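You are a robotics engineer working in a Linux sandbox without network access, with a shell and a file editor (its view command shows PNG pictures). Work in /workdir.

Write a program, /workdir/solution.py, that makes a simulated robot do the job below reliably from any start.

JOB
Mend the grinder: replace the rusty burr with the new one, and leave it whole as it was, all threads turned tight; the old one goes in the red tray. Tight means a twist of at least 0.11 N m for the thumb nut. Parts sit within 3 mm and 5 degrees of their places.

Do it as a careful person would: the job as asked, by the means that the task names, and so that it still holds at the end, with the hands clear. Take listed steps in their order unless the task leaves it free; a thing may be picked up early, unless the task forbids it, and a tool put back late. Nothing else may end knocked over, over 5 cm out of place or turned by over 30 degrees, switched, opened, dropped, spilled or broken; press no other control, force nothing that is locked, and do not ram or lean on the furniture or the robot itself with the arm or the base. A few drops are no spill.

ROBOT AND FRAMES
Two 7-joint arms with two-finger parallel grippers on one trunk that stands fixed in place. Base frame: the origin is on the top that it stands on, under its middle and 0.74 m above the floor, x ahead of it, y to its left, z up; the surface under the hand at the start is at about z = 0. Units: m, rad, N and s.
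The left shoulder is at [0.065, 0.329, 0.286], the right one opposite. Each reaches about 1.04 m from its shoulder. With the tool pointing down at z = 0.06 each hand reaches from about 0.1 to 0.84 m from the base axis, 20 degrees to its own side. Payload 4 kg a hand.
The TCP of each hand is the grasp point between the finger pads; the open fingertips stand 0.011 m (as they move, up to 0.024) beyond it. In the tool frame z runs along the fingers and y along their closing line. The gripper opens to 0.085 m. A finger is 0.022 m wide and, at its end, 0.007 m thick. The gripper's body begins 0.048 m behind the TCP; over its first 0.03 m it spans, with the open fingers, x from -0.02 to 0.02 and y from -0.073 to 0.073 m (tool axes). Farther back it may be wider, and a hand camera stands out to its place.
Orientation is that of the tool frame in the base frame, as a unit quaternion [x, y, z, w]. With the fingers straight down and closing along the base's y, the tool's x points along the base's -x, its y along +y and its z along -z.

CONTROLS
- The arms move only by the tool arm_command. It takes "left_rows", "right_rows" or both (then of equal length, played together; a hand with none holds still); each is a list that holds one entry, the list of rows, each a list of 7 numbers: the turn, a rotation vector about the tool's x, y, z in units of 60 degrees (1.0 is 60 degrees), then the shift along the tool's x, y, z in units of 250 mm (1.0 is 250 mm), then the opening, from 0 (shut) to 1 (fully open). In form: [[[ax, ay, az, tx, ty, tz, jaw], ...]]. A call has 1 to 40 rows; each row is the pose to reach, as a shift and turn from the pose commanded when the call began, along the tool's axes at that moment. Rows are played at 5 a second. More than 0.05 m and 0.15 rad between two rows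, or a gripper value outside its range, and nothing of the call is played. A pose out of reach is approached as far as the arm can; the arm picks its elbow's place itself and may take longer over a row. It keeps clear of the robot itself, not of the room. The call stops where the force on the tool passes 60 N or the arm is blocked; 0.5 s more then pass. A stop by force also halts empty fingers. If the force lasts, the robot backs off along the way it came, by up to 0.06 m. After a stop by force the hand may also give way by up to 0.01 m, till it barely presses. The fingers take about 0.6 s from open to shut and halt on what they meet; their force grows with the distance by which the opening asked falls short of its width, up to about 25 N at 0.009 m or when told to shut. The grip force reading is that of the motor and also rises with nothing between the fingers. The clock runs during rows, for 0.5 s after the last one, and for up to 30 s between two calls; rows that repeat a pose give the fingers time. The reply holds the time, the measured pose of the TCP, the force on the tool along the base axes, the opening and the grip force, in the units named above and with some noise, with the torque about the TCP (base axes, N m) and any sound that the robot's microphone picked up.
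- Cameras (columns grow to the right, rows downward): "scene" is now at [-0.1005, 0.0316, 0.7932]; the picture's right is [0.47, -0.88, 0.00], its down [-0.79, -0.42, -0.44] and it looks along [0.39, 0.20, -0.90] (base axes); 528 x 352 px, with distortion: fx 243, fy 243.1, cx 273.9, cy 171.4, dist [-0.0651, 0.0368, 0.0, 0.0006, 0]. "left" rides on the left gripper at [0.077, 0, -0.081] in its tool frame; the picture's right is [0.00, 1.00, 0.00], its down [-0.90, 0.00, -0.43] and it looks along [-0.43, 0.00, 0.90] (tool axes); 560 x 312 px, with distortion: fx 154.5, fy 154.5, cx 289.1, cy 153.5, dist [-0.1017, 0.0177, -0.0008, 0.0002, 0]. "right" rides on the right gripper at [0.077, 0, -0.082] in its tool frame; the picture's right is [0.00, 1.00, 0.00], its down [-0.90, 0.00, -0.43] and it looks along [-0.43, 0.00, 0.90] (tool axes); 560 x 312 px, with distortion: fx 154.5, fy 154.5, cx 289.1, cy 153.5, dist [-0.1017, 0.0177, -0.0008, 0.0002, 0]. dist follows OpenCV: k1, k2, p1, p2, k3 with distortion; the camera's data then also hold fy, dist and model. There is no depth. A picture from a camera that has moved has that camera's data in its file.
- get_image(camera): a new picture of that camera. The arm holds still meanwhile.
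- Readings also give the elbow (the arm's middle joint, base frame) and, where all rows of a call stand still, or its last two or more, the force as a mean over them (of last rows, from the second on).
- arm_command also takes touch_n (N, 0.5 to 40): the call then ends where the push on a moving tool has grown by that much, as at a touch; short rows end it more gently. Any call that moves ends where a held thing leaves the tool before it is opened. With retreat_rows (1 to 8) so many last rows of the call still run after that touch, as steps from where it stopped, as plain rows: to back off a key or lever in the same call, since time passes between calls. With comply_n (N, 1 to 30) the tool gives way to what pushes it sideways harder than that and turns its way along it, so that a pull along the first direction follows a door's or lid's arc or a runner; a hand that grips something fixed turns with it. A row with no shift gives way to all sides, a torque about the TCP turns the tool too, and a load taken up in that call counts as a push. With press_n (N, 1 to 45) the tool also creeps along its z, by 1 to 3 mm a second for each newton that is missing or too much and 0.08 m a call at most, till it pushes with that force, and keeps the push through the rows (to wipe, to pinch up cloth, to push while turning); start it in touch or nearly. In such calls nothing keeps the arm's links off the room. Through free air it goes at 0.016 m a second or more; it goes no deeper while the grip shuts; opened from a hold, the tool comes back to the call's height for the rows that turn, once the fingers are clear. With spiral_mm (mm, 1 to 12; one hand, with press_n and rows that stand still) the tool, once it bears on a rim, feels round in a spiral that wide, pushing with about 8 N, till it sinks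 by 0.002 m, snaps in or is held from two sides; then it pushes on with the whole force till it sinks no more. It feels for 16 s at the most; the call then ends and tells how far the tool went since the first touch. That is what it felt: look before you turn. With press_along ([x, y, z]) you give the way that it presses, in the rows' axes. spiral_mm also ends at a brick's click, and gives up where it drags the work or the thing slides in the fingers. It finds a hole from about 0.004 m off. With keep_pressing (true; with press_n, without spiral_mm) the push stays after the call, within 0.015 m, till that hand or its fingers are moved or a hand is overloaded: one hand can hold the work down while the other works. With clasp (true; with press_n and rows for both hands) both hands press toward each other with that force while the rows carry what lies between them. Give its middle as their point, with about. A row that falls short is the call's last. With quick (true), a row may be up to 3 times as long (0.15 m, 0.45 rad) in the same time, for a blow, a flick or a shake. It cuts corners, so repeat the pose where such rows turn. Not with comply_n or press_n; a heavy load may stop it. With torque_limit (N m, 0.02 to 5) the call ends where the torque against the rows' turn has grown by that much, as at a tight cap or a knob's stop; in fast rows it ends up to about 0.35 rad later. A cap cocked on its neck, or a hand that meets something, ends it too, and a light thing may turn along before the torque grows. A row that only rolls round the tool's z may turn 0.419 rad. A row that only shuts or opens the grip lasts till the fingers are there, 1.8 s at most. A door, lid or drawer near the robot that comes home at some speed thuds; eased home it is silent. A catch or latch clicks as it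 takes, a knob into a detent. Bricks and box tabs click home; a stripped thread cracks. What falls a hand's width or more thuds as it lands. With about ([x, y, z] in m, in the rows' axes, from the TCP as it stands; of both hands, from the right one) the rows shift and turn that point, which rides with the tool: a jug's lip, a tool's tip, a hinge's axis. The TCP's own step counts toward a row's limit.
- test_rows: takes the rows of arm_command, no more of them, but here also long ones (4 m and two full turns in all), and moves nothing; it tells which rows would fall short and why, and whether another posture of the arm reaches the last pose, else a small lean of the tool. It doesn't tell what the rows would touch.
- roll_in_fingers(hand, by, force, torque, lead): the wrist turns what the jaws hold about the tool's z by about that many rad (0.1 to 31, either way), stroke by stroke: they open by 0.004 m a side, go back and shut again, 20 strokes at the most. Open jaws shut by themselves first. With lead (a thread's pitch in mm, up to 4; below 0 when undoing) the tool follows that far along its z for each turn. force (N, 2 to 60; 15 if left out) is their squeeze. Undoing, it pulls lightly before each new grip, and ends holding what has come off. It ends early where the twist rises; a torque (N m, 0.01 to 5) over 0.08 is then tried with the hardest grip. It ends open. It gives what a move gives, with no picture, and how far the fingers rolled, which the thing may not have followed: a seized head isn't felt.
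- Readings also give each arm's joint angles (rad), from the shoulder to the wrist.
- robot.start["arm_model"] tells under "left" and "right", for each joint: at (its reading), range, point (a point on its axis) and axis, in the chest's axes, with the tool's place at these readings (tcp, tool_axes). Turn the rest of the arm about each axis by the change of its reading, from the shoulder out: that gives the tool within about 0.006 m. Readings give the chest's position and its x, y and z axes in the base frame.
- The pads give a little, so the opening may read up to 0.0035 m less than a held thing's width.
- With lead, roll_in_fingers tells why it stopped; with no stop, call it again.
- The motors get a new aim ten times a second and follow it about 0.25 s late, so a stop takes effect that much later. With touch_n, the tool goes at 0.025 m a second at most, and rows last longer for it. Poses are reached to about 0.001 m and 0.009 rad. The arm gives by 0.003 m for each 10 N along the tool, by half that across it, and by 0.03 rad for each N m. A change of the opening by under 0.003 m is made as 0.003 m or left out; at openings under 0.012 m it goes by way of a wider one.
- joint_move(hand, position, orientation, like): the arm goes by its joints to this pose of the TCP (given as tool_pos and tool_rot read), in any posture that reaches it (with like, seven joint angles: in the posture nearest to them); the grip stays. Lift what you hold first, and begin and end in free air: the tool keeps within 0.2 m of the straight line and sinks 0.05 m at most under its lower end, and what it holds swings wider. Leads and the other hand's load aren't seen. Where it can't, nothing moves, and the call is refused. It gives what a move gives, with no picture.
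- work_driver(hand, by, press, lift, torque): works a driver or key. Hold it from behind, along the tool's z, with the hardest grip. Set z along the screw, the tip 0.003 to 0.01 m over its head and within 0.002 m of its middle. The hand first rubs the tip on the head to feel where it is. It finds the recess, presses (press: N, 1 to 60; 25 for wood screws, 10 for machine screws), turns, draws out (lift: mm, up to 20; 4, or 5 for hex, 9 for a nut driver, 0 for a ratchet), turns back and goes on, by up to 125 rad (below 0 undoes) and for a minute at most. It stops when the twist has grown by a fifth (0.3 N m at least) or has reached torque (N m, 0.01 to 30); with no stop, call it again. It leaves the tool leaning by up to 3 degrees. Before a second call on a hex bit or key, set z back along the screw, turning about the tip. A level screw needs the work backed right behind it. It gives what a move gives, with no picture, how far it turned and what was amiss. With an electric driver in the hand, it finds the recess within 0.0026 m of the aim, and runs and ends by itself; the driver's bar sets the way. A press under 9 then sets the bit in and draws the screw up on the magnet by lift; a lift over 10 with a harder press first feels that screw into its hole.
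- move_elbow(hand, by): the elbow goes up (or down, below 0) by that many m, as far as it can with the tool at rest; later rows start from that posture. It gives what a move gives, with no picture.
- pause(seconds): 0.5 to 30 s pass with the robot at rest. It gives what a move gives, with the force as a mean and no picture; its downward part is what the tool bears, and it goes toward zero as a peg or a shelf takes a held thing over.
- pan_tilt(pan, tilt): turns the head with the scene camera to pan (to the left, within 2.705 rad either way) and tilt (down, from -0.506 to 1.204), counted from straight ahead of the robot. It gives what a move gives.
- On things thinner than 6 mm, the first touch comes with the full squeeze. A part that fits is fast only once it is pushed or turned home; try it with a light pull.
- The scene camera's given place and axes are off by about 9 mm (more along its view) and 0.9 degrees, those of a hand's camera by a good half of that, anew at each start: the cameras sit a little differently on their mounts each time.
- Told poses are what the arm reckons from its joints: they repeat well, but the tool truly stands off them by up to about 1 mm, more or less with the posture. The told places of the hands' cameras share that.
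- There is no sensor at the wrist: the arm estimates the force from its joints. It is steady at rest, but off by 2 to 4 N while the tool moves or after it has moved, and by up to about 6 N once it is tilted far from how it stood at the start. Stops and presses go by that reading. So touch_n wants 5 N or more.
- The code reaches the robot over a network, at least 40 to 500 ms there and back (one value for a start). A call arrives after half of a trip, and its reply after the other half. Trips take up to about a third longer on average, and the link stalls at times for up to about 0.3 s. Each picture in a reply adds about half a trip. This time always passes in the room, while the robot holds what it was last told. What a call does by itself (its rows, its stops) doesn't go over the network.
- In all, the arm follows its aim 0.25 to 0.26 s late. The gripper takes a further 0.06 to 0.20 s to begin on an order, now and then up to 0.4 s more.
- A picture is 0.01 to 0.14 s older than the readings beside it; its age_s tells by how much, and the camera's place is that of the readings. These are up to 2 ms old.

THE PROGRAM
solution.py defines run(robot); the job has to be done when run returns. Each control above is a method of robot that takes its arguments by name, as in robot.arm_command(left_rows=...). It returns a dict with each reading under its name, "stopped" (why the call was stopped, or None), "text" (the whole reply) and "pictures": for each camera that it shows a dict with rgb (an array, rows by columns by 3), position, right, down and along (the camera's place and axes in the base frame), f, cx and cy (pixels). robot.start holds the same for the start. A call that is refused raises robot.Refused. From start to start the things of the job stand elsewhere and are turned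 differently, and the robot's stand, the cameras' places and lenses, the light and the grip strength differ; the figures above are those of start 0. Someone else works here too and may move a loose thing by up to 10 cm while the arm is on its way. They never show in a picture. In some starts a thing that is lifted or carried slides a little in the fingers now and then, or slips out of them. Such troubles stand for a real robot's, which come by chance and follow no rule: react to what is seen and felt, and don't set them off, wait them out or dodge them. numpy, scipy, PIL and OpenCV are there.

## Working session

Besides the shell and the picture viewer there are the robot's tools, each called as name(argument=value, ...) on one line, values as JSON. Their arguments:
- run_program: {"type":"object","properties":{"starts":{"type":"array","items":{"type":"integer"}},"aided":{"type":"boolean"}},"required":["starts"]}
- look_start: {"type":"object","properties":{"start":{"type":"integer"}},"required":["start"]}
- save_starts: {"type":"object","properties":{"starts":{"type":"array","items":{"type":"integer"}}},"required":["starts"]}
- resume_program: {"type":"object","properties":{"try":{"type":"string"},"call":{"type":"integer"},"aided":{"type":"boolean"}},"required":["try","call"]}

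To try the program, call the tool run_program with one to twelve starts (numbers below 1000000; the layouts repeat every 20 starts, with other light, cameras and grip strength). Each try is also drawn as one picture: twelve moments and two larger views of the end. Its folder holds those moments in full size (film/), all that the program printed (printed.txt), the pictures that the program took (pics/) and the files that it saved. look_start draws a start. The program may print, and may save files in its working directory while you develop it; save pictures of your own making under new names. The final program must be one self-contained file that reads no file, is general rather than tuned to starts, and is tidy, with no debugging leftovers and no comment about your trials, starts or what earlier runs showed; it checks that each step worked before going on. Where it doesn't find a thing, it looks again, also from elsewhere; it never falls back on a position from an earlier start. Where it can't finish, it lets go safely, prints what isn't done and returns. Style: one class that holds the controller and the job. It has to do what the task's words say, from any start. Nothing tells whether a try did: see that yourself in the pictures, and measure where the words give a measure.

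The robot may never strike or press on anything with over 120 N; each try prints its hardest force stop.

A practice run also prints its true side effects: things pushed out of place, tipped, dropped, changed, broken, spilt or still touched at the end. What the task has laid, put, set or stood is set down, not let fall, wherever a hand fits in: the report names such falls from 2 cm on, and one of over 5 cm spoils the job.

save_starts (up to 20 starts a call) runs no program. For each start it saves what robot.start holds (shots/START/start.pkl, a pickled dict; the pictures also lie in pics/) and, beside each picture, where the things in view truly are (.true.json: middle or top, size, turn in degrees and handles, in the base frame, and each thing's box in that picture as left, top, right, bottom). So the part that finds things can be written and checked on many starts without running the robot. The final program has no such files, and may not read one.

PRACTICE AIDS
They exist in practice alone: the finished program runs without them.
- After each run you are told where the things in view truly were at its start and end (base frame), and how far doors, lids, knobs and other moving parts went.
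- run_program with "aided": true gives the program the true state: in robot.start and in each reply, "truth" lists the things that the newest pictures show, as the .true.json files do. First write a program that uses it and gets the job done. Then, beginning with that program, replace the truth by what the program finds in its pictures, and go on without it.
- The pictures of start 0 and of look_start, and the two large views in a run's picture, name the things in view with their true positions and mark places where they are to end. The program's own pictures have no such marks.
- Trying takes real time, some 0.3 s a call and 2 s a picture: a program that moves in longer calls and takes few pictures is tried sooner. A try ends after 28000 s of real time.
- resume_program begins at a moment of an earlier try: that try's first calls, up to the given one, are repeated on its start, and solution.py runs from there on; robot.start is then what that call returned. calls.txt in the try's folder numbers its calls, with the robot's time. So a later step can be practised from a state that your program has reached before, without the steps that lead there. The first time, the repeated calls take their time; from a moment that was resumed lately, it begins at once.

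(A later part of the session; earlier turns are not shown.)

run_program(starts=[1,2,4,5,6,7,10,15,8,12,3,0], aided=true)

```text
start 1: the program ran to its end; ended at 1114 s after 409 calls; force stops 0; side effects: mill hopper was dropped, not set down; mill nut was dropped, not set down; mill cover was dropped, not set down; mill crank was dropped, not set down; picture: runs/023_start1/film.png
truly, at the start (base frame, m): coffee grinder middle [0.555, 0.092, 0.079], turned -160.0 degrees; grounds drawer middle [0.548, 0.111, 0.031], turned -160.0 degrees; new burr middle [0.225, 0.065, 0.022], turned -58.0 degrees; mill hopper middle [0.555, 0.092, 0.097], turned -160.0 degrees; hopper cover middle [0.555, 0.092, 0.125], turned -160.0 degrees; mill crank middle [0.515, 0.077, 0.153], turned -160.0 degrees; thumb nut middle [0.555, 0.092, 0.157], turned -160.0 degrees; scrap tray top [0.806, 0.065, 0.004], turned -153.0 degrees; mill leaflet middle [0.565, -0.266, 0.133], turned -162.0 degrees; spares tray middle [0.225, 0.065, 0.006], turned -148.0 degrees
truly, at the end (base frame, m): coffee grinder middle [0.555, 0.092, 0.079], turned -160.0 degrees; grounds drawer middle [0.548, 0.111, 0.031], turned -160.0 degrees; new burr middle [0.223, 0.064, 0.022], turned -57.0 degrees; ring burr middle [0.555, 0.092, 0.074], turned -160.0 degrees; mill hopper middle [0.197, 0.185, 0.023], turned 121.0 degrees; hopper cover middle [0.598, 0.289, 0.012], turned -109.0 degrees; mill crank middle [0.421, -0.07, 0.017], turned 154.0 degrees; thumb nut middle [0.453, 0.284, 0.01], turned -139.0 degrees; rusty burr middle [0.555, 0.092, 0.08], turned -160.0 degrees; scrap tray top [0.806, 0.065, 0.004], turned -153.0 degrees; spares tray middle [0.221, 0.062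, 0.006], turned -145.0 degrees
dropped thumb nut; looking for it
 178.9 HUNT thumb nut [0.496 0.223 0.   ] 0.0 tilt 0 true ([0.495, 0.223, 0.013], 48)
dropped crank; looking for it
 312.9 HUNT crank [ 0.611 -0.081  3.194] 0.0 tilt 0 true ([0.567, -0.084, 0.017], 0)
dropped cover; looking for it
 386.6 HUNT cover [0.591 0.252 0.   ] 0.0 tilt 0 true ([0.59, 0.253, 0.012], 0)
dropped hopper; looking for it
 475.9 HUNT hopper [0.226 0.186 4.765] 0.0 tilt 68 true ([0.199, 0.184, 0.023], 180)
 562.9 HUNT hopper [0.215 0.166 3.927] 0.0 tilt 68 true ([0.198, 0.184, 0.023], 180)
 649.9 HUNT hopper [0.217 0.169 4.032] 0.0 tilt 68 true ([0.198, 0.184, 0.023], 180)
 736.0 HUNT hopper [0.224 0.187 4.817] 0.0 tilt 68 true ([0.198, 0.184, 0.023], 180)
 824.7 HUNT hopper [0.226 0.183 4.869] 0.0 tilt 68 true ([0.199, 0.181, 0.023], 180)
 915.8 HUNT hopper [0.226 0.184 4.765] 0.0 tilt 68 true ([0.198, 0.184, 0.023], 180)
1006.5 HUNT hopper [0.213 0.167 3.875] 0.0 tilt 68 true ([0.197, 0.184, 0.023], 180)
1092.1 HUNT hopper [0.213 0.167 3.979] 0.0 tilt 68 true ([0.197, 0.184, 0.023], 180)
Stopped: the hopper can't be gripped. Not done: take off the hopper; take off the ring burr; put the rusty burr in the red tray; put in the new burr; put back the ring burr; put back the hopper; put back the cover; put back the crank; screw the thumb nut tight.
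1114.4 end; cpu 349 left

start 2: the program ran to its end; ended at 967 s after 339 calls; force stops 0; side effects: mill crank was dropped, not set down; mill cover was dropped, not set down; mill hopper was dropped, not set down; mill rusty was dropped, not set down; mill burr was dropped, not set down; mill nut was dropped, not set down; picture: runs/023_start2/film.png
truly, at the start (base frame, m): coffee grinder middle [0.249, -0.029, 0.079], turned -113.0 degrees; grounds drawer middle [0.23, -0.021, 0.031], turned -113.0 degrees; new burr middle [0.325, -0.266, 0.022], turned -6.0 degrees; mill hopper middle [0.249, -0.029, 0.097], turned -113.0 degrees; hopper cover middle [0.249, -0.029, 0.125], turned -113.0 degrees; mill crank middle [0.232, -0.068, 0.153], turned -113.0 degrees; thumb nut middle [0.249, -0.029, 0.157], turned -113.0 degrees; scrap tray top [0.33, 0.306, 0.004], turned -112.0 degrees; mill leaflet middle [0.581, 0.087, 0.133], turned -91.0 degrees; spares tray middle [0.325, -0.266, 0.006], turned -96.0 degrees; red tray middle [0.33, 0.306, 0.013], turned -112.0 degrees
truly, at the end (base frame, m): coffee grinder middle [0.249, -0.029, 0.079], turned -113.0 degrees; grounds drawer middle [0.23, -0.021, 0.031], turned -113.0 degrees; new burr middle [0.248, -0.029, 0.08], turned 0.0 degrees; ring burr middle [0.3, 0.17, 0.012], turned -96.0 degrees; mill hopper middle [0.38, -0.45, 0.023], turned -22.0 degrees; hopper cover middle [0.5, -0.33, 0.012], turned -170.0 degrees; mill crank middle [0.18, 0.191, 0.017], turned -126.0 degrees; thumb nut middle [0.292, 0.123, 0.01], turned -73.0 degrees; rusty burr middle [0.332, 0.305, 0.022], turned -104.0 degrees; scrap tray top [0.33, 0.306, 0.004], turned -112.0 degrees; spares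 tray middle [0.325, -0.266, 0.006], turned -96.0 degrees; mill leaflet middle [0.581, 0.087, 0.133], turned -91.0 degrees
dropped thumb nut; looking for it
 188.3 HUNT thumb nut [0.339 0.118 0.   ] 0.0 tilt 0 true ([0.34, 0.118, 0.01], 0)
dropped crank; looking for it
 459.2 HUNT crank [0.178 0.222 1.728] 0.0 tilt 74 true ([0.19, 0.268, 0.014], 74)
 548.8 HUNT crank [0.191 0.25  4.503] 0.0 tilt 0 true ([0.182, 0.209, 0.017], 0)
dropped cover; looking for it
 620.5 HUNT cover [ 0.472 -0.289  0.   ] 0.0 tilt 0 true ([0.471, -0.289, 0.012], 0)
dropped hopper; looking for it
 679.1 HUNT hopper [0.42  0.138 2.566] 0.0 tilt 68 true ([0.431, 0.157, 0.036], 67)
 715.1 HUNT hopper [ 0.331 -0.441  0.995] 0.0 tilt 68 true ([0.35, -0.452, 0.036], 67)
 750.3 HUNT hopper [ 0.42  -0.453  0.   ] 0.0 tilt 0 true ([0.419, -0.452, 0.023], 0)
dropped ring burr; looking for it
 810.6 HUNT ring burr [0.292 0.131 0.   ] 0.0 tilt 0 true ([0.292, 0.132, 0.012], 0)
dropped rusty burr; looking for it
 868.5 HUNT rusty burr [ 0.363 -0.103  0.   ] 0.0 tilt 0 true ([0.362, -0.103, 0.018], 0)
dropped new burr; looking for it
 931.0 HUNT new burr [ 0.391 -0.124  0.   ] 0.0 tilt 0 true ([0.391, -0.123, 0.018], 0)
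Stopped: end of experiment. Not done: put in the new burr; put back the ring burr; put back the hopper; put back the cover; put back the crank; screw the thumb nut tight.
 966.6 end; cpu 381 right

start 4: the program ran to its end; ended at 833 s after 317 calls; force stops 0; side effects: mill nut was dropped, not set down; mill crank was dropped, not set down; mill cover was dropped, not set down; mill hopper was dropped, not set down; picture: runs/023_start4/film.png
truly, at the start (base frame, m): coffee grinder middle [0.168, -0.088, 0.079], turned -104.0 degrees; grounds drawer middle [0.148, -0.083, 0.031], turned -104.0 degrees; new burr middle [0.31, -0.364, 0.022], turned 31.0 degrees; mill hopper middle [0.168, -0.088, 0.097], turned -104.0 degrees; hopper cover middle [0.168, -0.088, 0.125], turned -104.0 degrees; mill crank middle [0.158, -0.129, 0.153], turned -104.0 degrees; thumb nut middle [0.168, -0.088, 0.157], turned -104.0 degrees; scrap tray top [0.211, 0.281, 0.004], turned -105.0 degrees; mill leaflet middle [0.614, -0.063, 0.133], turned -106.0 degrees; spares tray middle [0.31, -0.364, 0.006], turned -59.0 degrees
truly, at the end (base frame, m): coffee grinder middle [0.167, -0.088, 0.079], turned -104.0 degrees; grounds drawer middle [0.148, -0.083, 0.031], turned -104.0 degrees; new burr middle [0.31, -0.364, 0.022], turned 31.0 degrees; ring burr middle [0.167, -0.088, 0.074], turned -104.0 degrees; mill hopper middle [0.418, -0.179, 0.023], turned -168.0 degrees; hopper cover middle [0.24, 0.11, 0.012], turned 179.0 degrees; mill crank middle [0.361, -0.05, 0.017], turned -159.0 degrees; thumb nut middle [0.321, 0.049, 0.01], turned -72.0 degrees; rusty burr middle [0.167, -0.088, 0.08], turned -104.0 degrees; scrap tray top [0.211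, 0.281, 0.004], turned -105.0 degrees; mill leaflet middle [0.619, -0.065, 0.133], turned -105.0 degrees; spares tray middle [0.31, -0.364, 0.006], turned -59.0 degrees
dropped thumb nut; looking for it
 199.9 HUNT thumb nut [0.308 0.04  0.   ] 0.0 tilt 0 true ([0.309, 0.038, 0.01], 0)
dropped crank; looking for it
 347.5 HUNT crank [0.5   0.006 3.613] 0.0 tilt -74 true ([0.471, -0.027, 0.014], 74)
 426.9 HUNT crank [ 0.385 -0.183  2.147] 0.0 tilt 0 true ([0.361, -0.148, 0.017], 0)
dropped cover; looking for it
 483.4 HUNT cover [0.241 0.069 0.   ] 0.0 tilt 0 true ([0.241, 0.068, 0.012], 0)
dropped hopper; looking for it
 594.6 HUNT hopper [ 0.412 -0.162  0.262] 0.0 tilt 68 true ([0.418, -0.178, 0.023], 180)
 676.4 HUNT hopper [ 0.417 -0.203  2.618] 0.0 tilt 68 true ([0.418, -0.178, 0.023], 180)
 755.1 HUNT hopper [ 0.403 -0.178  1.414] 0.0 tilt 68 true ([0.418, -0.179, 0.023], 180)
Stopped: the hopper is nowhere to be seen. Not done: take off the hopper; take off the ring burr; put the rusty burr in the red tray; put in the new burr; put back the ring burr; put back the hopper; put back the cover; put back the crank; screw the thumb nut tight.
 832.9 end; cpu 304 right

start 5: the program ran to its end; ended at 781 s after 216 calls; force stops 0; side effects: none; picture: runs/023_start5/film.png
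truly, at the start (base frame, m): coffee grinder middle [0.216, -0.001, 0.079], turned -63.0 degrees; grounds drawer middle [0.198, -0.01, 0.031], turned -63.0 degrees; new burr middle [0.245, -0.29, 0.022], turned 32.0 degrees; mill hopper middle [0.216, -0.001, 0.097], turned -63.0 degrees; hopper cover middle [0.216, -0.001, 0.125], turned -63.0 degrees; mill crank middle [0.235, -0.039, 0.153], turned -63.0 degrees; thumb nut middle [0.216, -0.001, 0.157], turned -63.0 degrees; scrap tray top [0.281, 0.295, 0.004], turned -66.0 degrees; mill leaflet middle [0.567, -0.054, 0.133], turned -102.0 degrees; spares tray middle [0.245, -0.29, 0.006], turned -58.0 degrees; red tray middle [0.281, 0.295, 0.013], turned -66.0 degrees
truly, at the end (base frame, m): coffee grinder middle [0.216, -0.001, 0.079], turned -63.0 degrees; grounds drawer middle [0.198, -0.01, 0.031], turned -63.0 degrees; new burr middle [0.245, -0.29, 0.022], turned 32.0 degrees; mill hopper middle [0.216, -0.001, 0.097], turned -63.0 degrees; hopper cover middle [0.216, -0.001, 0.125], turned -63.0 degrees; mill crank middle [0.266, 0.23, 0.011], turned -89.0 degrees; thumb nut middle [0.379, 0.131, 0.01], turned 138.0 degrees; scrap tray top [0.281, 0.295, 0.004], turned -66.0 degrees; red tray middle [0.281, 0.295, 0.013], turned -66.0 degrees; mill leaflet middle [0.567, -0.054, 0.133], turned -102.0 degrees; spares tray middle [0.245, -0.29, 0.006], turned -58.0 degrees
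dropped thumb nut; looking for it
 180.2 HUNT thumb nut [ 0.316 -0.169  0.   ] 0.0 tilt 180 true ([0.314, -0.168, 0.01], 180)
 215.2 HUNT thumb nut [0.383 0.139 3.351] 0.0 tilt 90 true ([0.38, 0.148, 0.014], 90)
 252.1 HUNT thumb nut [0.541 0.425 0.   ] 0.0 tilt 0 true ([0.541, 0.424, 0.01], 0)
 295.2 HUNT thumb nut [0.464 0.446 0.   ] 0.0 tilt 0 true ([0.463, 0.445, 0.01], 0)
dropped crank; looking for it
 555.0 HUNT crank [0.315 0.012 2.356] 0.0 tilt 0 true ([0.266, 0.23, 0.011], 170)
 780.5 Traceback (most recent call last):
  File "solution.py", line 1543, in run
    m.run()
    ~~~~~^^
  File "solution.py", line 1430, in run
    steps[0][1](*steps[0][2])
    ~~~~~~~~~~~^^^^^^^^^^^^^^
  File "solution.py", line 1466, in g
    r = f(self, *a, **k)
  File "solution.py", line 1371, in shift
    self.grasp(part)
    ~~~~~~~~~~^^^^^^
  File "solution.py", line 1466, in g
    r = f(self, *a, **k)
  File "solution.py", line 1177, in grasp
    self.hunt(part)
    ~~~~~~~~~^^^^^^
  File "solution.py", line 1466, in g
    r = f(self, *a, **k)
  File "solution.py", line 1081, in hunt
    rests = self.identify(view, part, hint.centre, 0.06 + part.radius) if view else []
            ~~~~~~~~~~~~~^^^^^^^^^^^^^^^^^^^^^^^^^^^^^^^^^^^^^^^^^^^^^
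  File "solution.py", line 1466, in g
    r = f(self, *a, **k)
  File "solution.py", line 463, in identify
    view.kinds = self.without_robot(view)
                 ~~~~~~~~~~~~~~~~~~^^^^^^
  File "solution.py", line 369, in without_robot
    cv2.circle(kinds, (int(column), int(row)), int(size), UNSEEN, -1)
    ~~~~~~~~~~^^^^^^^^^^^^^^^^^^^^^^^^^^^^^^^^^^^^^^^^^^^^^^^^^^^^^^^
cv2.error: OpenCV(4.12.0) /io/opencv/modules/imgproc/src/drawing.cpp:1912: error: (-215:Assertion failed) radius >= 0 && thickness <= MAX_THICKNESS && 0 <= shift && shift <= XY_SHIFT in function 'circle'


 780.5 end; cpu 467 left

start 6: the program ran to its end; ended at 927 s after 392 calls; force stops 0; side effects: mill crank was dropped, not set down; mill burr was dropped, not set down; mill ring was dropped, not set down; mill cover was dropped, not set down; mill rusty was dropped, not set down; mill nut was dropped, not set down; picture: runs/023_start6/film.png
truly, at the start (base frame, m): coffee grinder middle [0.46, 0.224, 0.079], turned 176.0 degrees; grounds drawer middle [0.462, 0.244, 0.031], turned 176.0 degrees; new burr middle [0.15, 0.093, 0.022], turned -120.0 degrees; mill hopper middle [0.46, 0.224, 0.097], turned 176.0 degrees; hopper cover middle [0.46, 0.224, 0.125], turned 176.0 degrees; mill crank middle [0.418, 0.227, 0.153], turned 176.0 degrees; thumb nut middle [0.46, 0.224, 0.157], turned 176.0 degrees; scrap tray top [0.786, 0.077, 0.004], turned -176.0 degrees; mill leaflet middle [0.412, -0.19, 0.133], turned 160.0 degrees
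truly, at the end (base frame, m): coffee grinder middle [0.46, 0.224, 0.079], turned 176.0 degrees; new burr middle [0.46, 0.223, 0.08], turned -68.0 degrees; ring burr middle [0.641, 0.15, 0.012], turned -149.0 degrees; mill hopper middle [0.358, 0.07, 0.023], turned 89.0 degrees; hopper cover middle [0.541, 0.03, 0.012], turned -135.0 degrees; mill crank middle [0.66, 0.271, 0.017], turned -164.0 degrees; thumb nut middle [0.62, 0.089, 0.01], turned -1.0 degrees; rusty burr middle [0.786, 0.077, 0.022], turned -137.0 degrees; scrap tray top [0.787, 0.077, 0.004], turned -176.0 degrees; spares tray middle [0.15, 0.093, 0.006], turned 150.0 degrees; mill leaflet middle [0.412, -0.19, 0.133], turned 160.0 degrees
dropped thumb nut; looking for it
 241.0 HUNT thumb nut [0.516 0.049 0.   ] 0.0 tilt 0 true ([0.515, 0.05, 0.01], 0)
the thumb nut has left the fingers; looking for it
 265.2 HUNT thumb nut [0.564 0.033 0.   ] 0.0 tilt 180 true ([0.563, 0.034, 0.01], 180)
 308.6 HUNT thumb nut [0.608 0.121 2.775] 0.0 tilt 90 true ([0.61, 0.131, 0.013], 90)
 348.0 HUNT thumb nut [0.62  0.106 0.   ] 0.0 tilt 0 true ([0.619, 0.106, 0.01], 0)
dropped crank; looking for it
 415.8 HUNT crank [0.833 0.302 3.299] 0.0 tilt 0 true ([0.79, 0.296, 0.017], 0)
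 490.1 HUNT crank [0.705 0.311 4.608] 0.0 tilt 0 true ([0.7, 0.27, 0.017], 0)
dropped cover; looking for it
 554.9 HUNT cover [0.537 0.062 0.   ] 0.0 tilt 0 true ([0.536, 0.063, 0.012], 0)
dropped hopper; looking for it
 613.7 HUNT hopper [0.411 0.059 3.037] 0.0 tilt 68 true ([0.413, 0.081, 0.036], 67)
the hopper has left the fingers; looking for it
 664.0 HUNT hopper [0.264 0.238 0.   ] 0.0 tilt 0 true ([0.263, 0.239, 0.023], 0)
dropped ring burr; looking for it
 736.6 HUNT ring burr [0.597 0.165 0.   ] 0.0 tilt 0 true ([0.597, 0.166, 0.012], 0)
dropped rusty burr; looking for it
 804.1 HUNT rusty burr [ 0.459 -0.029  0.   ] 0.0 tilt 0 true ([0.46, -0.028, 0.018], 0)
dropped new burr; looking for it
 881.7 HUNT new burr [0.449 0.008 0.   ] 0.0 tilt 0 true ([0.449, 0.009, 0.018], 0)
Stopped: end of experiment. Not done: put in the new burr; put back the ring burr; put back the hopper; put back the cover; put back the crank; screw the thumb nut tight.
 927.2 end; cpu 134 left

start 7: the program ran to its end; ended at 1241 s after 347 calls; force stops 0; side effects: mill cover was dropped, not set down; mill crank was dropped, not set down; mill nut was dropped, not set down; mill hopper was dropped, not set down; mill rusty was dropped, not set down; mill burr was dropped, not set down; picture: runs/023_start7/film.png
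truly, at the start (base frame, m): coffee grinder middle [0.565, 0.106, 0.079], turned 152.0 degrees; new burr middle [0.199, 0.071, 0.022], turned -86.0 degrees; mill hopper middle [0.565, 0.106, 0.097], turned 152.0 degrees; hopper cover middle [0.565, 0.106, 0.125], turned 152.0 degrees; mill crank middle [0.527, 0.126, 0.153], turned 152.0 degrees; thumb nut middle [0.565, 0.106, 0.157], turned 152.0 degrees; scrap tray top [0.742, 0.108, 0.004], turned 176.0 degrees; mill leaflet middle [0.533, -0.199, 0.133], turned 170.0 degrees; spares tray middle [0.199, 0.071, 0.006], turned -176.0 degrees
truly, at the end (base frame, m): coffee grinder middle [0.565, 0.106, 0.079], turned 152.0 degrees; grounds drawer middle [0.573, 0.124, 0.031], turned 153.0 degrees; new burr middle [0.564, 0.106, 0.08], turned 12.0 degrees; ring burr middle [0.561, 0.329, 0.012], turned -180.0 degrees; mill hopper middle [0.68, 0.309, 0.023], turned -9.0 degrees; hopper cover middle [0.361, 0.07, 0.012], turned 118.0 degrees; mill crank middle [0.382, 0.21, 0.017], turned -132.0 degrees; thumb nut middle [0.462, 0.29, 0.01], turned 150.0 degrees; rusty burr middle [0.744, 0.103, 0.022], turned 154.0 degrees; scrap tray top [0.746, 0.105, 0.004], turned 176.0 degrees; red tray middle [0.746, 0.105, 0.013], turned 176.0 degrees; mill leaflet middle [0.533, -0.199, 0.133], turned 170.0 degrees
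dropped thumb nut; looking for it
 185.2 HUNT thumb nut [0.466 0.239 0.   ] 0.0 tilt 0 true ([0.467, 0.237, 0.01], 0)
dropped crank; looking for it
 812.9 HUNT crank [0.772 0.174 3.142] 0.0 tilt 74 true ([0.732, 0.199, 0.014], 74)
 891.2 HUNT crank [0.396 0.254 3.613] 0.0 tilt 0 true ([0.359, 0.234, 0.017], 0)
dropped cover; looking for it
 949.4 HUNT cover [0.367 0.071 0.   ] 0.0 tilt 0 true ([0.369, 0.071, 0.012], 0)
dropped hopper; looking for it
1006.2 HUNT hopper [0.653 0.229 0.   ] 0.0 tilt 0 true ([0.654, 0.229, 0.023], 0)
dropped ring burr; looking for it
1077.4 HUNT ring burr [0.565 0.295 0.   ] 0.0 tilt 0 true ([0.567, 0.295, 0.012], 0)
dropped rusty burr; looking for it
1133.4 HUNT rusty burr [0.392 0.275 0.   ] 0.0 tilt 0 true ([0.394, 0.274, 0.018], 0)
dropped new burr; looking for it
1201.7 HUNT new burr [ 0.166 -0.054  0.   ] 0.0 tilt 0 true ([0.166, -0.054, 0.018], 0)
Stopped: end of experiment. Not done: put in the new burr; put back the ring burr; put back the hopper; put back the cover; put back the crank; screw the thumb nut tight.
1240.5 end; cpu 896 left

start 10: the program ran to its end; ended at 1137 s after 282 calls; force stops 0; side effects: mill hopper on the floor; mill cover was dropped, not set down; mill hopper was dropped, not set down; mill crank was dropped, not set down; mill nut was dropped, not set down; picture: runs/023_start10/film.png
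truly, at the start (base frame, m): coffee grinder middle [0.348, -0.088, 0.079], turned -114.0 degrees; grounds drawer middle [0.329, -0.08, 0.031], turned -114.0 degrees; new burr middle [0.309, -0.305, 0.022], turned 23.0 degrees; mill hopper middle [0.348, -0.088, 0.097], turned -114.0 degrees; hopper cover middle [0.348, -0.088, 0.125], turned -114.0 degrees; mill crank middle [0.331, -0.127, 0.153], turned -114.0 degrees; thumb nut middle [0.348, -0.088, 0.157], turned -114.0 degrees; scrap tray top [0.326, 0.28, 0.004], turned -78.0 degrees; mill leaflet middle [0.608, -0.021, 0.133], turned -82.0 degrees; spares tray middle [0.309, -0.305, 0.006], turned -67.0 degrees; red tray middle [0.326, 0.28, 0.013], turned -78.0 degrees
truly, at the end (base frame, m): coffee grinder middle [0.348, -0.088, 0.079], turned -114.0 degrees; grounds drawer middle [0.329, -0.08, 0.031], turned -114.0 degrees; new burr middle [0.309, -0.305, 0.022], turned 23.0 degrees; ring burr middle [0.347, -0.088, 0.074], turned -113.0 degrees; hopper cover middle [0.14, -0.091, 0.012], turned -178.0 degrees; mill crank middle [0.341, 0.108, 0.017], turned -172.0 degrees; thumb nut middle [0.16, -0.171, 0.01], turned 165.0 degrees; rusty burr middle [0.348, -0.088, 0.08], turned -114.0 degrees; scrap tray top [0.326, 0.288, 0.004], turned -77.0 degrees; spares tray middle [0.309, -0.305, 0.006], turned -67.0 degrees; mill leaflet middle [0.608, -0.021, 0.133], turned -82.0 degrees
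dropped thumb nut; looking for it
 209.2 HUNT thumb nut [ 0.201 -0.152  0.   ] 0.0 tilt 0 true ([0.201, -0.153, 0.01], 0)
dropped crank; looking for it
 279.4 HUNT crank [0.35  0.2   3.142] 0.0 tilt -74 true ([0.307, 0.185, 0.01], 147)
 776.4 HUNT crank [0.425 0.097 2.356] 0.0 tilt -74 true ([0.381, 0.112, 0.014], 74)
 865.6 HUNT crank [0.414 0.088 2.513] 0.0 tilt 0 true ([0.381, 0.112, 0.017], 0)
dropped cover; looking for it
 927.5 HUNT cover [ 0.15 -0.09  0.  ] 0.0 tilt 0 true ([0.151, -0.09, 0.012], 0)
the cover has left the fingers; looking for it
 962.3 HUNT cover [ 0.147 -0.091  0.   ] 0.0 tilt 0 true ([0.147, -0.092, 0.012], 0)
dropped hopper; looking for it
Stopped: the hopper is nowhere to be seen. Not done: take off the hopper; take off the ring burr; put the rusty burr in the red tray; put in the new burr; put back the ring burr; put back the hopper; put back the cover; put back the crank; screw the thumb nut tight.
1136.5 end; cpu 649 left

start 15: the program ran to its end; ended at 808 s after 367 calls; force stops 0; side effects: mill nut was dropped, not set down; mill ring was dropped, not set down; mill crank was dropped, not set down; mill hopper was dropped, not set down; mill rusty was dropped, not set down; mill cover was dropped, not set down; picture: runs/023_start15/film.png
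truly, at the start (base frame, m): coffee grinder middle [0.192, -0.001, 0.079], turned -138.0 degrees; grounds drawer middle [0.178, 0.014, 0.031], turned -138.0 degrees; new burr middle [0.24, -0.407, 0.022], turned 0.0 degrees; mill hopper middle [0.192, -0.001, 0.097], turned -138.0 degrees; hopper cover middle [0.192, -0.001, 0.125], turned -138.0 degrees; mill crank middle [0.16, -0.03, 0.153], turned -138.0 degrees; thumb nut middle [0.192, -0.001, 0.157], turned -138.0 degrees; scrap tray top [0.231, 0.245, 0.004], turned -119.0 degrees; mill leaflet middle [0.47, -0.219, 0.133], turned -98.0 degrees
truly, at the end (base frame, m): coffee grinder middle [0.19, 0.0, 0.079], turned -138.0 degrees; grounds drawer middle [0.176, 0.015, 0.031], turned -138.0 degrees; new burr middle [0.19, 0.0, 0.08], turned -12.0 degrees; ring burr middle [0.141, -0.21, 0.012], turned 165.0 degrees; mill hopper middle [0.261, -0.15, 0.023], turned 87.0 degrees; hopper cover middle [0.459, 0.209, 0.012], turned -95.0 degrees; mill crank middle [0.36, 0.13, 0.017], turned 145.0 degrees; thumb nut middle [0.24, -0.25, 0.01], turned -2.0 degrees; rusty burr middle [0.231, 0.244, 0.022], turned 49.0 degrees; scrap tray top [0.231, 0.245, 0.004], turned -119.0 degrees; red tray middle [0.231, 0.245, 0.013], turned -119.0 degrees; mill leaflet middle [0.47, -0.219, 0.133], turned -98.0 degrees
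dropped thumb nut; looking for it
 183.5 HUNT thumb nut [ 0.271 -0.204  0.   ] 0.0 tilt 180 true ([0.271, -0.204, 0.01], 180)
 222.8 HUNT thumb nut [ 0.241 -0.257  5.707] 0.0 tilt 90 true ([0.236, -0.266, 0.014], 90)
 261.1 HUNT thumb nut [ 0.25  -0.204  4.765] 0.0 tilt 90 true ([0.239, -0.204, 0.014], 90)
 299.9 HUNT thumb nut [ 0.243 -0.266  0.   ] 0.0 tilt 0 true ([0.243, -0.266, 0.01], 0)
dropped crank; looking for it
 371.2 HUNT crank [0.5   0.244 2.513] 0.0 tilt 74 true ([0.476, 0.285, 0.014], 74)
the crank has left the fingers; looking for it
 418.3 HUNT crank [0.502 0.251 2.67 ] 0.0 tilt 0 true ([0.465, 0.27, 0.017], 0)
dropped cover; looking for it
 472.2 HUNT cover [0.446 0.2   0.   ] 0.0 tilt 0 true ([0.446, 0.2, 0.012], 0)
dropped hopper; looking for it
 525.0 HUNT hopper [ 0.267 -0.158  0.   ] 0.0 tilt 0 true ([0.267, -0.159, 0.023], 0)
dropped ring burr; looking for it
 595.9 HUNT ring burr [ 0.157 -0.178  0.   ] 0.0 tilt 0 true ([0.157, -0.178, 0.012], 0)
the ring burr has left the fingers; looking for it
 623.1 HUNT ring burr [ 0.163 -0.182  0.   ] 0.0 tilt 0 true ([0.162, -0.182, 0.012], 0)
dropped rusty burr; looking for it
 690.2 HUNT rusty burr [0.519 0.275 0.   ] 0.0 tilt 0 true ([0.519, 0.275, 0.018], 0)
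the rusty burr has left the fingers; looking for it
 714.3 HUNT rusty burr [0.508 0.281 0.   ] 0.0 tilt 0 true ([0.509, 0.282, 0.018], 0)
the new burr has left the fingers; looking for it
 770.7 HUNT new burr [ 0.232 -0.413  0.   ] 0.004 tilt 0 true ([0.232, -0.412, 0.022], 0)
Stopped: end of experiment. Not done: put in the new burr; put back the ring burr; put back the hopper; put back the cover; put back the crank; screw the thumb nut tight.
 807.8 end; cpu 131 left

start 8: the program ran to its end; ended at 847 s after 316 calls; force stops 0; side effects: mill crank was dropped, not set down; mill nut was dropped, not set down; mill cover was dropped, not set down; mill hopper was dropped, not set down; picture: runs/023_start8/film.png
truly, at the start (base frame, m): coffee grinder middle [0.373, -0.087, 0.079], turned -144.0 degrees; grounds drawer middle [0.361, -0.07, 0.031], turned -144.0 degrees; new burr middle [0.247, -0.315, 0.022], turned 36.0 degrees; mill hopper middle [0.373, -0.087, 0.097], turned -144.0 degrees; hopper cover middle [0.373, -0.087, 0.125], turned -144.0 degrees; mill crank middle [0.339, -0.112, 0.153], turned -144.0 degrees; thumb nut middle [0.373, -0.087, 0.157], turned -144.0 degrees; scrap tray top [0.344, 0.286, 0.004], turned -112.0 degrees; mill leaflet middle [0.624, 0.019, 0.133], turned -102.0 degrees; spares tray middle [0.247, -0.315, 0.006], turned -54.0 degrees; red tray middle [0.344, 0.286, 0.013], turned -112.0 degrees
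truly, at the end (base frame, m): coffee grinder middle [0.373, -0.087, 0.079], turned -144.0 degrees; grounds drawer middle [0.362, -0.071, 0.031], turned -144.0 degrees; new burr middle [0.247, -0.315, 0.022], turned 36.0 degrees; ring burr middle [0.373, -0.087, 0.074], turned -144.0 degrees; mill hopper middle [0.087, -0.009, 0.035], turned 125.0 degrees; hopper cover middle [0.319, 0.109, 0.012], turned -65.0 degrees; mill crank middle [0.159, -0.091, 0.017], turned -100.0 degrees; rusty burr middle [0.374, -0.087, 0.08], turned -144.0 degrees; scrap tray top [0.344, 0.286, 0.004], turned -112.0 degrees
dropped thumb nut; looking for it
 224.9 HUNT thumb nut [ 0.173 -0.143  3.927] 0.0 tilt 90 true ([0.165, -0.137, 0.014], 90)
 262.0 HUNT thumb nut [ 0.191 -0.173  4.189] 0.0 tilt 90 true ([0.181, -0.169, 0.014], 90)
 305.4 HUNT thumb nut [0.404 0.095 0.   ] 0.0 tilt 0 true ([0.404, 0.094, 0.01], 0)
 347.5 HUNT thumb nut [0.474 0.101 0.   ] 0.0 tilt 0 true ([0.474, 0.1, 0.01], 0)
dropped crank; looking for it
 425.4 HUNT crank [0.218 0.075 4.608] 0.0 tilt 0 true ([0.212, 0.032, 0.017], 0)
dropped cover; looking for it
 482.7 HUNT cover [0.33  0.092 0.   ] 0.0 tilt 0 true ([0.328, 0.091, 0.012], 0)
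dropped hopper; looking for it
 539.9 HUNT hopper [0.109 0.028 4.765] 0.0 tilt 68 true ([0.085, 0.025, 0.036], 67)
 563.8 HUNT hopper [0.114 0.001 5.027] 0.0 tilt 68 true ([0.091, -0.007, 0.036], 67)
 586.6 HUNT hopper [0.114 0.001 4.974] 0.0 tilt 68 true ([0.09, -0.005, 0.035], 68)
 614.2 HUNT hopper [0.113 0.002 4.974] 0.0 tilt 68 true ([0.089, -0.004, 0.035], 68)
 640.2 HUNT hopper [0.112 0.002 4.974] 0.0 tilt 68 true ([0.089, -0.004, 0.035], 68)
 662.9 HUNT hopper [0.115 0.001 4.869] 0.0 tilt 68 true ([0.088, -0.004, 0.035], 68)
 793.5 HUNT hopper [ 0.12  -0.006  4.765] 0.0 tilt 68 true ([0.087, -0.008, 0.035], 68)
 820.3 HUNT hopper [ 0.113 -0.001  4.922] 0.0 tilt 68 true ([0.087, -0.008, 0.035], 68)
Stopped: the hopper can't be gripped. Not done: take off the hopper; take off the ring burr; put the rusty burr in the red tray; put in the new burr; put back the ring burr; put back the hopper; put back the cover; put back the crank; screw the thumb nut tight.
 846.6 end; cpu 143 left

start 12: the program ran to its end; ended at 514 s after 222 calls; force stops 0; side effects: mill crank was dropped, not set down; mill nut was dropped, not set down; mill cover was dropped, not set down; mill hopper was dropped, not set down; picture: runs/023_start12/film.png
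truly, at the start (base frame, m): coffee grinder middle [0.372, -0.058, 0.079], turned -101.0 degrees; grounds drawer middle [0.352, -0.054, 0.031], turned -101.0 degrees; new burr middle [0.279, -0.377, 0.022], turned -28.0 degrees; mill hopper middle [0.372, -0.058, 0.097], turned -101.0 degrees; hopper cover middle [0.372, -0.058, 0.125], turned -101.0 degrees; mill crank middle [0.364, -0.1, 0.153], turned -101.0 degrees; thumb nut middle [0.372, -0.058, 0.157], turned -101.0 degrees; scrap tray top [0.228, 0.24, 0.004], turned -80.0 degrees; mill leaflet middle [0.588, -0.181, 0.133], turned -85.0 degrees; red tray middle [0.228, 0.24, 0.013], turned -80.0 degrees; spares tray middle [0.279, -0.377, 0.006], turned -118.0 degrees
truly, at the end (base frame, m): coffee grinder middle [0.372, -0.058, 0.079], turned -101.0 degrees; grounds drawer middle [0.352, -0.054, 0.031], turned -101.0 degrees; new burr middle [0.279, -0.377, 0.022], turned -28.0 degrees; ring burr middle [0.372, -0.058, 0.074], turned -101.0 degrees; mill hopper middle [0.452, -0.446, 0.023], turned 148.0 degrees; hopper cover middle [0.14, 0.11, 0.012], turned -56.0 degrees; mill crank middle [0.4, 0.151, 0.017], turned -102.0 degrees; thumb nut middle [0.18, 0.03, 0.01], turned -90.0 degrees; rusty burr middle [0.372, -0.058, 0.08], turned -101.0 degrees; scrap tray top [0.228, 0.24, 0.004], turned -80.0 degrees; mill leaflet middle [0.588, -0.181, 0.133], turned -85.0 degrees; red tray middle [0.228, 0.24, 0.013], turned -80.0 degrees
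dropped thumb nut; looking for it
 181.5 HUNT thumb nut [0.089 0.113 0.   ] 0.0 tilt 180 true ([0.088, 0.114, 0.01], 180)
the thumb nut has left the fingers; looking for it
 219.4 HUNT thumb nut [0.13  0.047 0.   ] 0.0 tilt 0 true ([0.13, 0.047, 0.01], 0)
dropped crank; looking for it
 295.9 HUNT crank [0.437 0.315 4.555] 0.0 tilt 0 true ([0.43, 0.273, 0.017], 0)
 354.6 HUNT crank [0.412 0.233 4.922] 0.0 tilt 0 true ([0.421, 0.19, 0.017], 0)
dropped cover; looking for it
 405.9 HUNT cover [0.149 0.105 0.   ] 0.0 tilt 0 true ([0.147, 0.105, 0.012], 0)
dropped hopper; looking for it
Stopped: the hopper is nowhere to be seen. Not done: take off the hopper; take off the ring burr; put the rusty burr in the red tray; put in the new burr; put back the ring burr; put back the hopper; put back the cover; put back the crank; screw the thumb nut tight.
 514.3 end; cpu 130 right

start 3: the program ran to its end; ended at 818 s after 342 calls; force stops 0; side effects: mill rusty was dropped, not set down; mill nut was dropped, not set down; mill burr was dropped, not set down; mill cover was dropped, not set down; mill crank was dropped, not set down; mill hopper was dropped, not set down; picture: runs/023_start3/film.png
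truly, at the start (base frame, m): coffee grinder middle [0.439, 0.01, 0.079], turned 39.0 degrees; new burr middle [0.755, -0.105, 0.022], turned 116.0 degrees; mill hopper middle [0.439, 0.01, 0.097], turned 39.0 degrees; hopper cover middle [0.439, 0.01, 0.125], turned 39.0 degrees; mill crank middle [0.472, 0.037, 0.153], turned 39.0 degrees; thumb nut middle [0.439, 0.01, 0.157], turned 39.0 degrees; scrap tray top [0.15, 0.006, 0.004], turned -17.0 degrees; mill leaflet middle [0.471, 0.292, 0.133], turned -11.0 degrees; red tray middle [0.15, 0.006, 0.013], turned -17.0 degrees
truly, at the end (base frame, m): coffee grinder middle [0.439, 0.01, 0.079], turned 39.0 degrees; grounds drawer middle [0.452, -0.006, 0.031], turned 39.0 degrees; new burr middle [0.572, -0.035, 0.014], turned -108.0 degrees; ring burr middle [0.3, 0.11, 0.012], turned 65.0 degrees; mill hopper middle [0.36, -0.151, 0.023], turned 34.0 degrees; hopper cover middle [0.619, -0.21, 0.012], turned 20.0 degrees; mill crank middle [0.48, -0.25, 0.017], turned 12.0 degrees; thumb nut middle [0.537, -0.17, 0.01], turned -54.0 degrees; rusty burr middle [0.15, 0.007, 0.022], turned -158.0 degrees; scrap tray top [0.15, 0.006, 0.004], turned -17.0 degrees; mill leaflet middle [0.471, 0.292, 0.133], turned -11.0 degrees; spares tray middle [0.755, -0.105, 0.006], turned 26.0 degrees
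dropped thumb nut; looking for it
 187.4 HUNT thumb nut [ 0.55  -0.115  0.   ] 0.0 tilt 0 true ([0.549, -0.115, 0.01], 0)
dropped crank; looking for it
 255.6 HUNT crank [ 0.25  -0.203  1.623] 0.0 tilt 74 true ([0.266, -0.16, 0.014], 74)
 311.0 HUNT crank [ 0.519 -0.287 -0.052] 0.0 tilt 0 true ([0.561, -0.289, 0.017], 0)
dropped cover; looking for it
 364.4 HUNT cover [ 0.599 -0.169  0.   ] 0.0 tilt 0 true ([0.598, -0.169, 0.012], 0)
dropped hopper; looking for it
 424.8 HUNT hopper [ 0.389 -0.25   0.   ] 0.0 tilt 0 true ([0.389, -0.25, 0.023], 0)
dropped ring burr; looking for it
 487.1 HUNT ring burr [0.348 0.057 0.   ] 0.0 tilt 0 true ([0.348, 0.057, 0.012], 0)
dropped rusty burr; looking for it
 550.9 HUNT rusty burr [ 0.646 -0.11   0.   ] 0.0 tilt 0 true ([0.647, -0.11, 0.018], 0)
dropped new burr; looking for it
 801.1 HUNT new burr [0.571 0.205 0.576] 0.0 tilt 109 true ([0.572, -0.035, 0.014], 109)
Stopped: the right hand can't get to [0.61 0.15 0.22]. Not done: put in the new burr; put back the ring burr; put back the hopper; put back the cover; put back the crank; screw the thumb nut tight.
 817.5 end; cpu 212 right

start 0: the program ran to its end; ended at 692 s after 298 calls; force stops 0; side effects: mill hopper was dropped, not set down; mill crank was dropped, not set down; mill ring was dropped, not set down; mill rusty was dropped, not set down; mill cover was dropped, not set down; mill burr was dropped, not set down; picture: runs/023_start0/film.png
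truly, at the start (base frame, m): coffee grinder middle [0.252, 0.264, 0.079], turned -124.0 degrees; grounds drawer middle [0.235, 0.276, 0.031], turned -124.0 degrees; new burr middle [0.223, -0.188, 0.022], turned 2.0 degrees; mill hopper middle [0.252, 0.264, 0.097], turned -124.0 degrees; hopper cover middle [0.252, 0.264, 0.125], turned -124.0 degrees; mill crank middle [0.228, 0.229, 0.153], turned -124.0 degrees; thumb nut middle [0.252, 0.264, 0.157], turned -124.0 degrees; scrap tray top [0.259, 0.473, 0.004], turned -109.0 degrees; mill leaflet middle [0.526, 0.274, 0.133], turned -71.0 degrees; red tray middle [0.259, 0.473, 0.013], turned -109.0 degrees; spares tray middle [0.223, -0.188, 0.006], turned -88.0 degrees
truly, at the end (base frame, m): coffee grinder middle [0.252, 0.264, 0.079], turned -124.0 degrees; grounds drawer middle [0.236, 0.276, 0.031], turned -124.0 degrees; new burr middle [0.252, 0.264, 0.08], turned -2.0 degrees; ring burr middle [0.121, 0.131, 0.012], turned -92.0 degrees; mill hopper middle [0.378, -0.046, 0.023], turned -141.0 degrees; hopper cover middle [0.24, -0.01, 0.012], turned -135.0 degrees; mill crank middle [0.341, 0.069, 0.017], turned 78.0 degrees; thumb nut middle [0.18, 0.07, 0.01], turned -172.0 degrees; rusty burr middle [0.258, 0.469, 0.022], turned 5.0 degrees; scrap tray top [0.259, 0.473, 0.004], turned -109.0 degrees; mill leaflet middle [0.526, 0.274, 0.133], turned -71.0 degrees; red tray middle [0.259, 0.473, 0.013], turned -109.0 degrees
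dropped thumb nut; looking for it
 198.4 HUNT thumb nut [0.188 0.077 0.   ] 0.0 tilt 0 true ([0.189, 0.077, 0.01], 0)
dropped crank; looking for it
 309.0 HUNT crank [0.42  0.141 1.466] 0.0 tilt 0 true ([0.426, 0.184, 0.017], 0)
dropped cover; looking for it
 388.4 HUNT cover [ 0.254 -0.01   0.   ] 0.0 tilt 0 true ([0.254, -0.01, 0.012], 0)
dropped hopper; looking for it
 441.5 HUNT hopper [ 0.416 -0.094  0.   ] 0.0 tilt 0 true ([0.415, -0.094, 0.023], 0)
dropped ring burr; looking for it
 500.0 HUNT ring burr [0.16  0.181 0.   ] 0.0 tilt 0 true ([0.16, 0.181, 0.012], 0)
dropped rusty burr; looking for it
 556.5 HUNT rusty burr [ 0.41  -0.239  2.67 ] 0.0 tilt 109 true ([0.419, -0.223, 0.014], 109)
 592.1 HUNT rusty burr [ 0.462 -0.132  0.   ] 0.0 tilt 0 true ([0.462, -0.133, 0.018], 0)
dropped new burr; looking for it
 654.1 HUNT new burr [ 0.43  -0.101  0.   ] 0.0 tilt 0 true ([0.43, -0.102, 0.018], 0)
Stopped: end of experiment. Not done: put in the new burr; put back the ring burr; put back the hopper; put back the cover; put back the crank; screw the thumb nut tight.
 691.9 end; cpu 178 right
```

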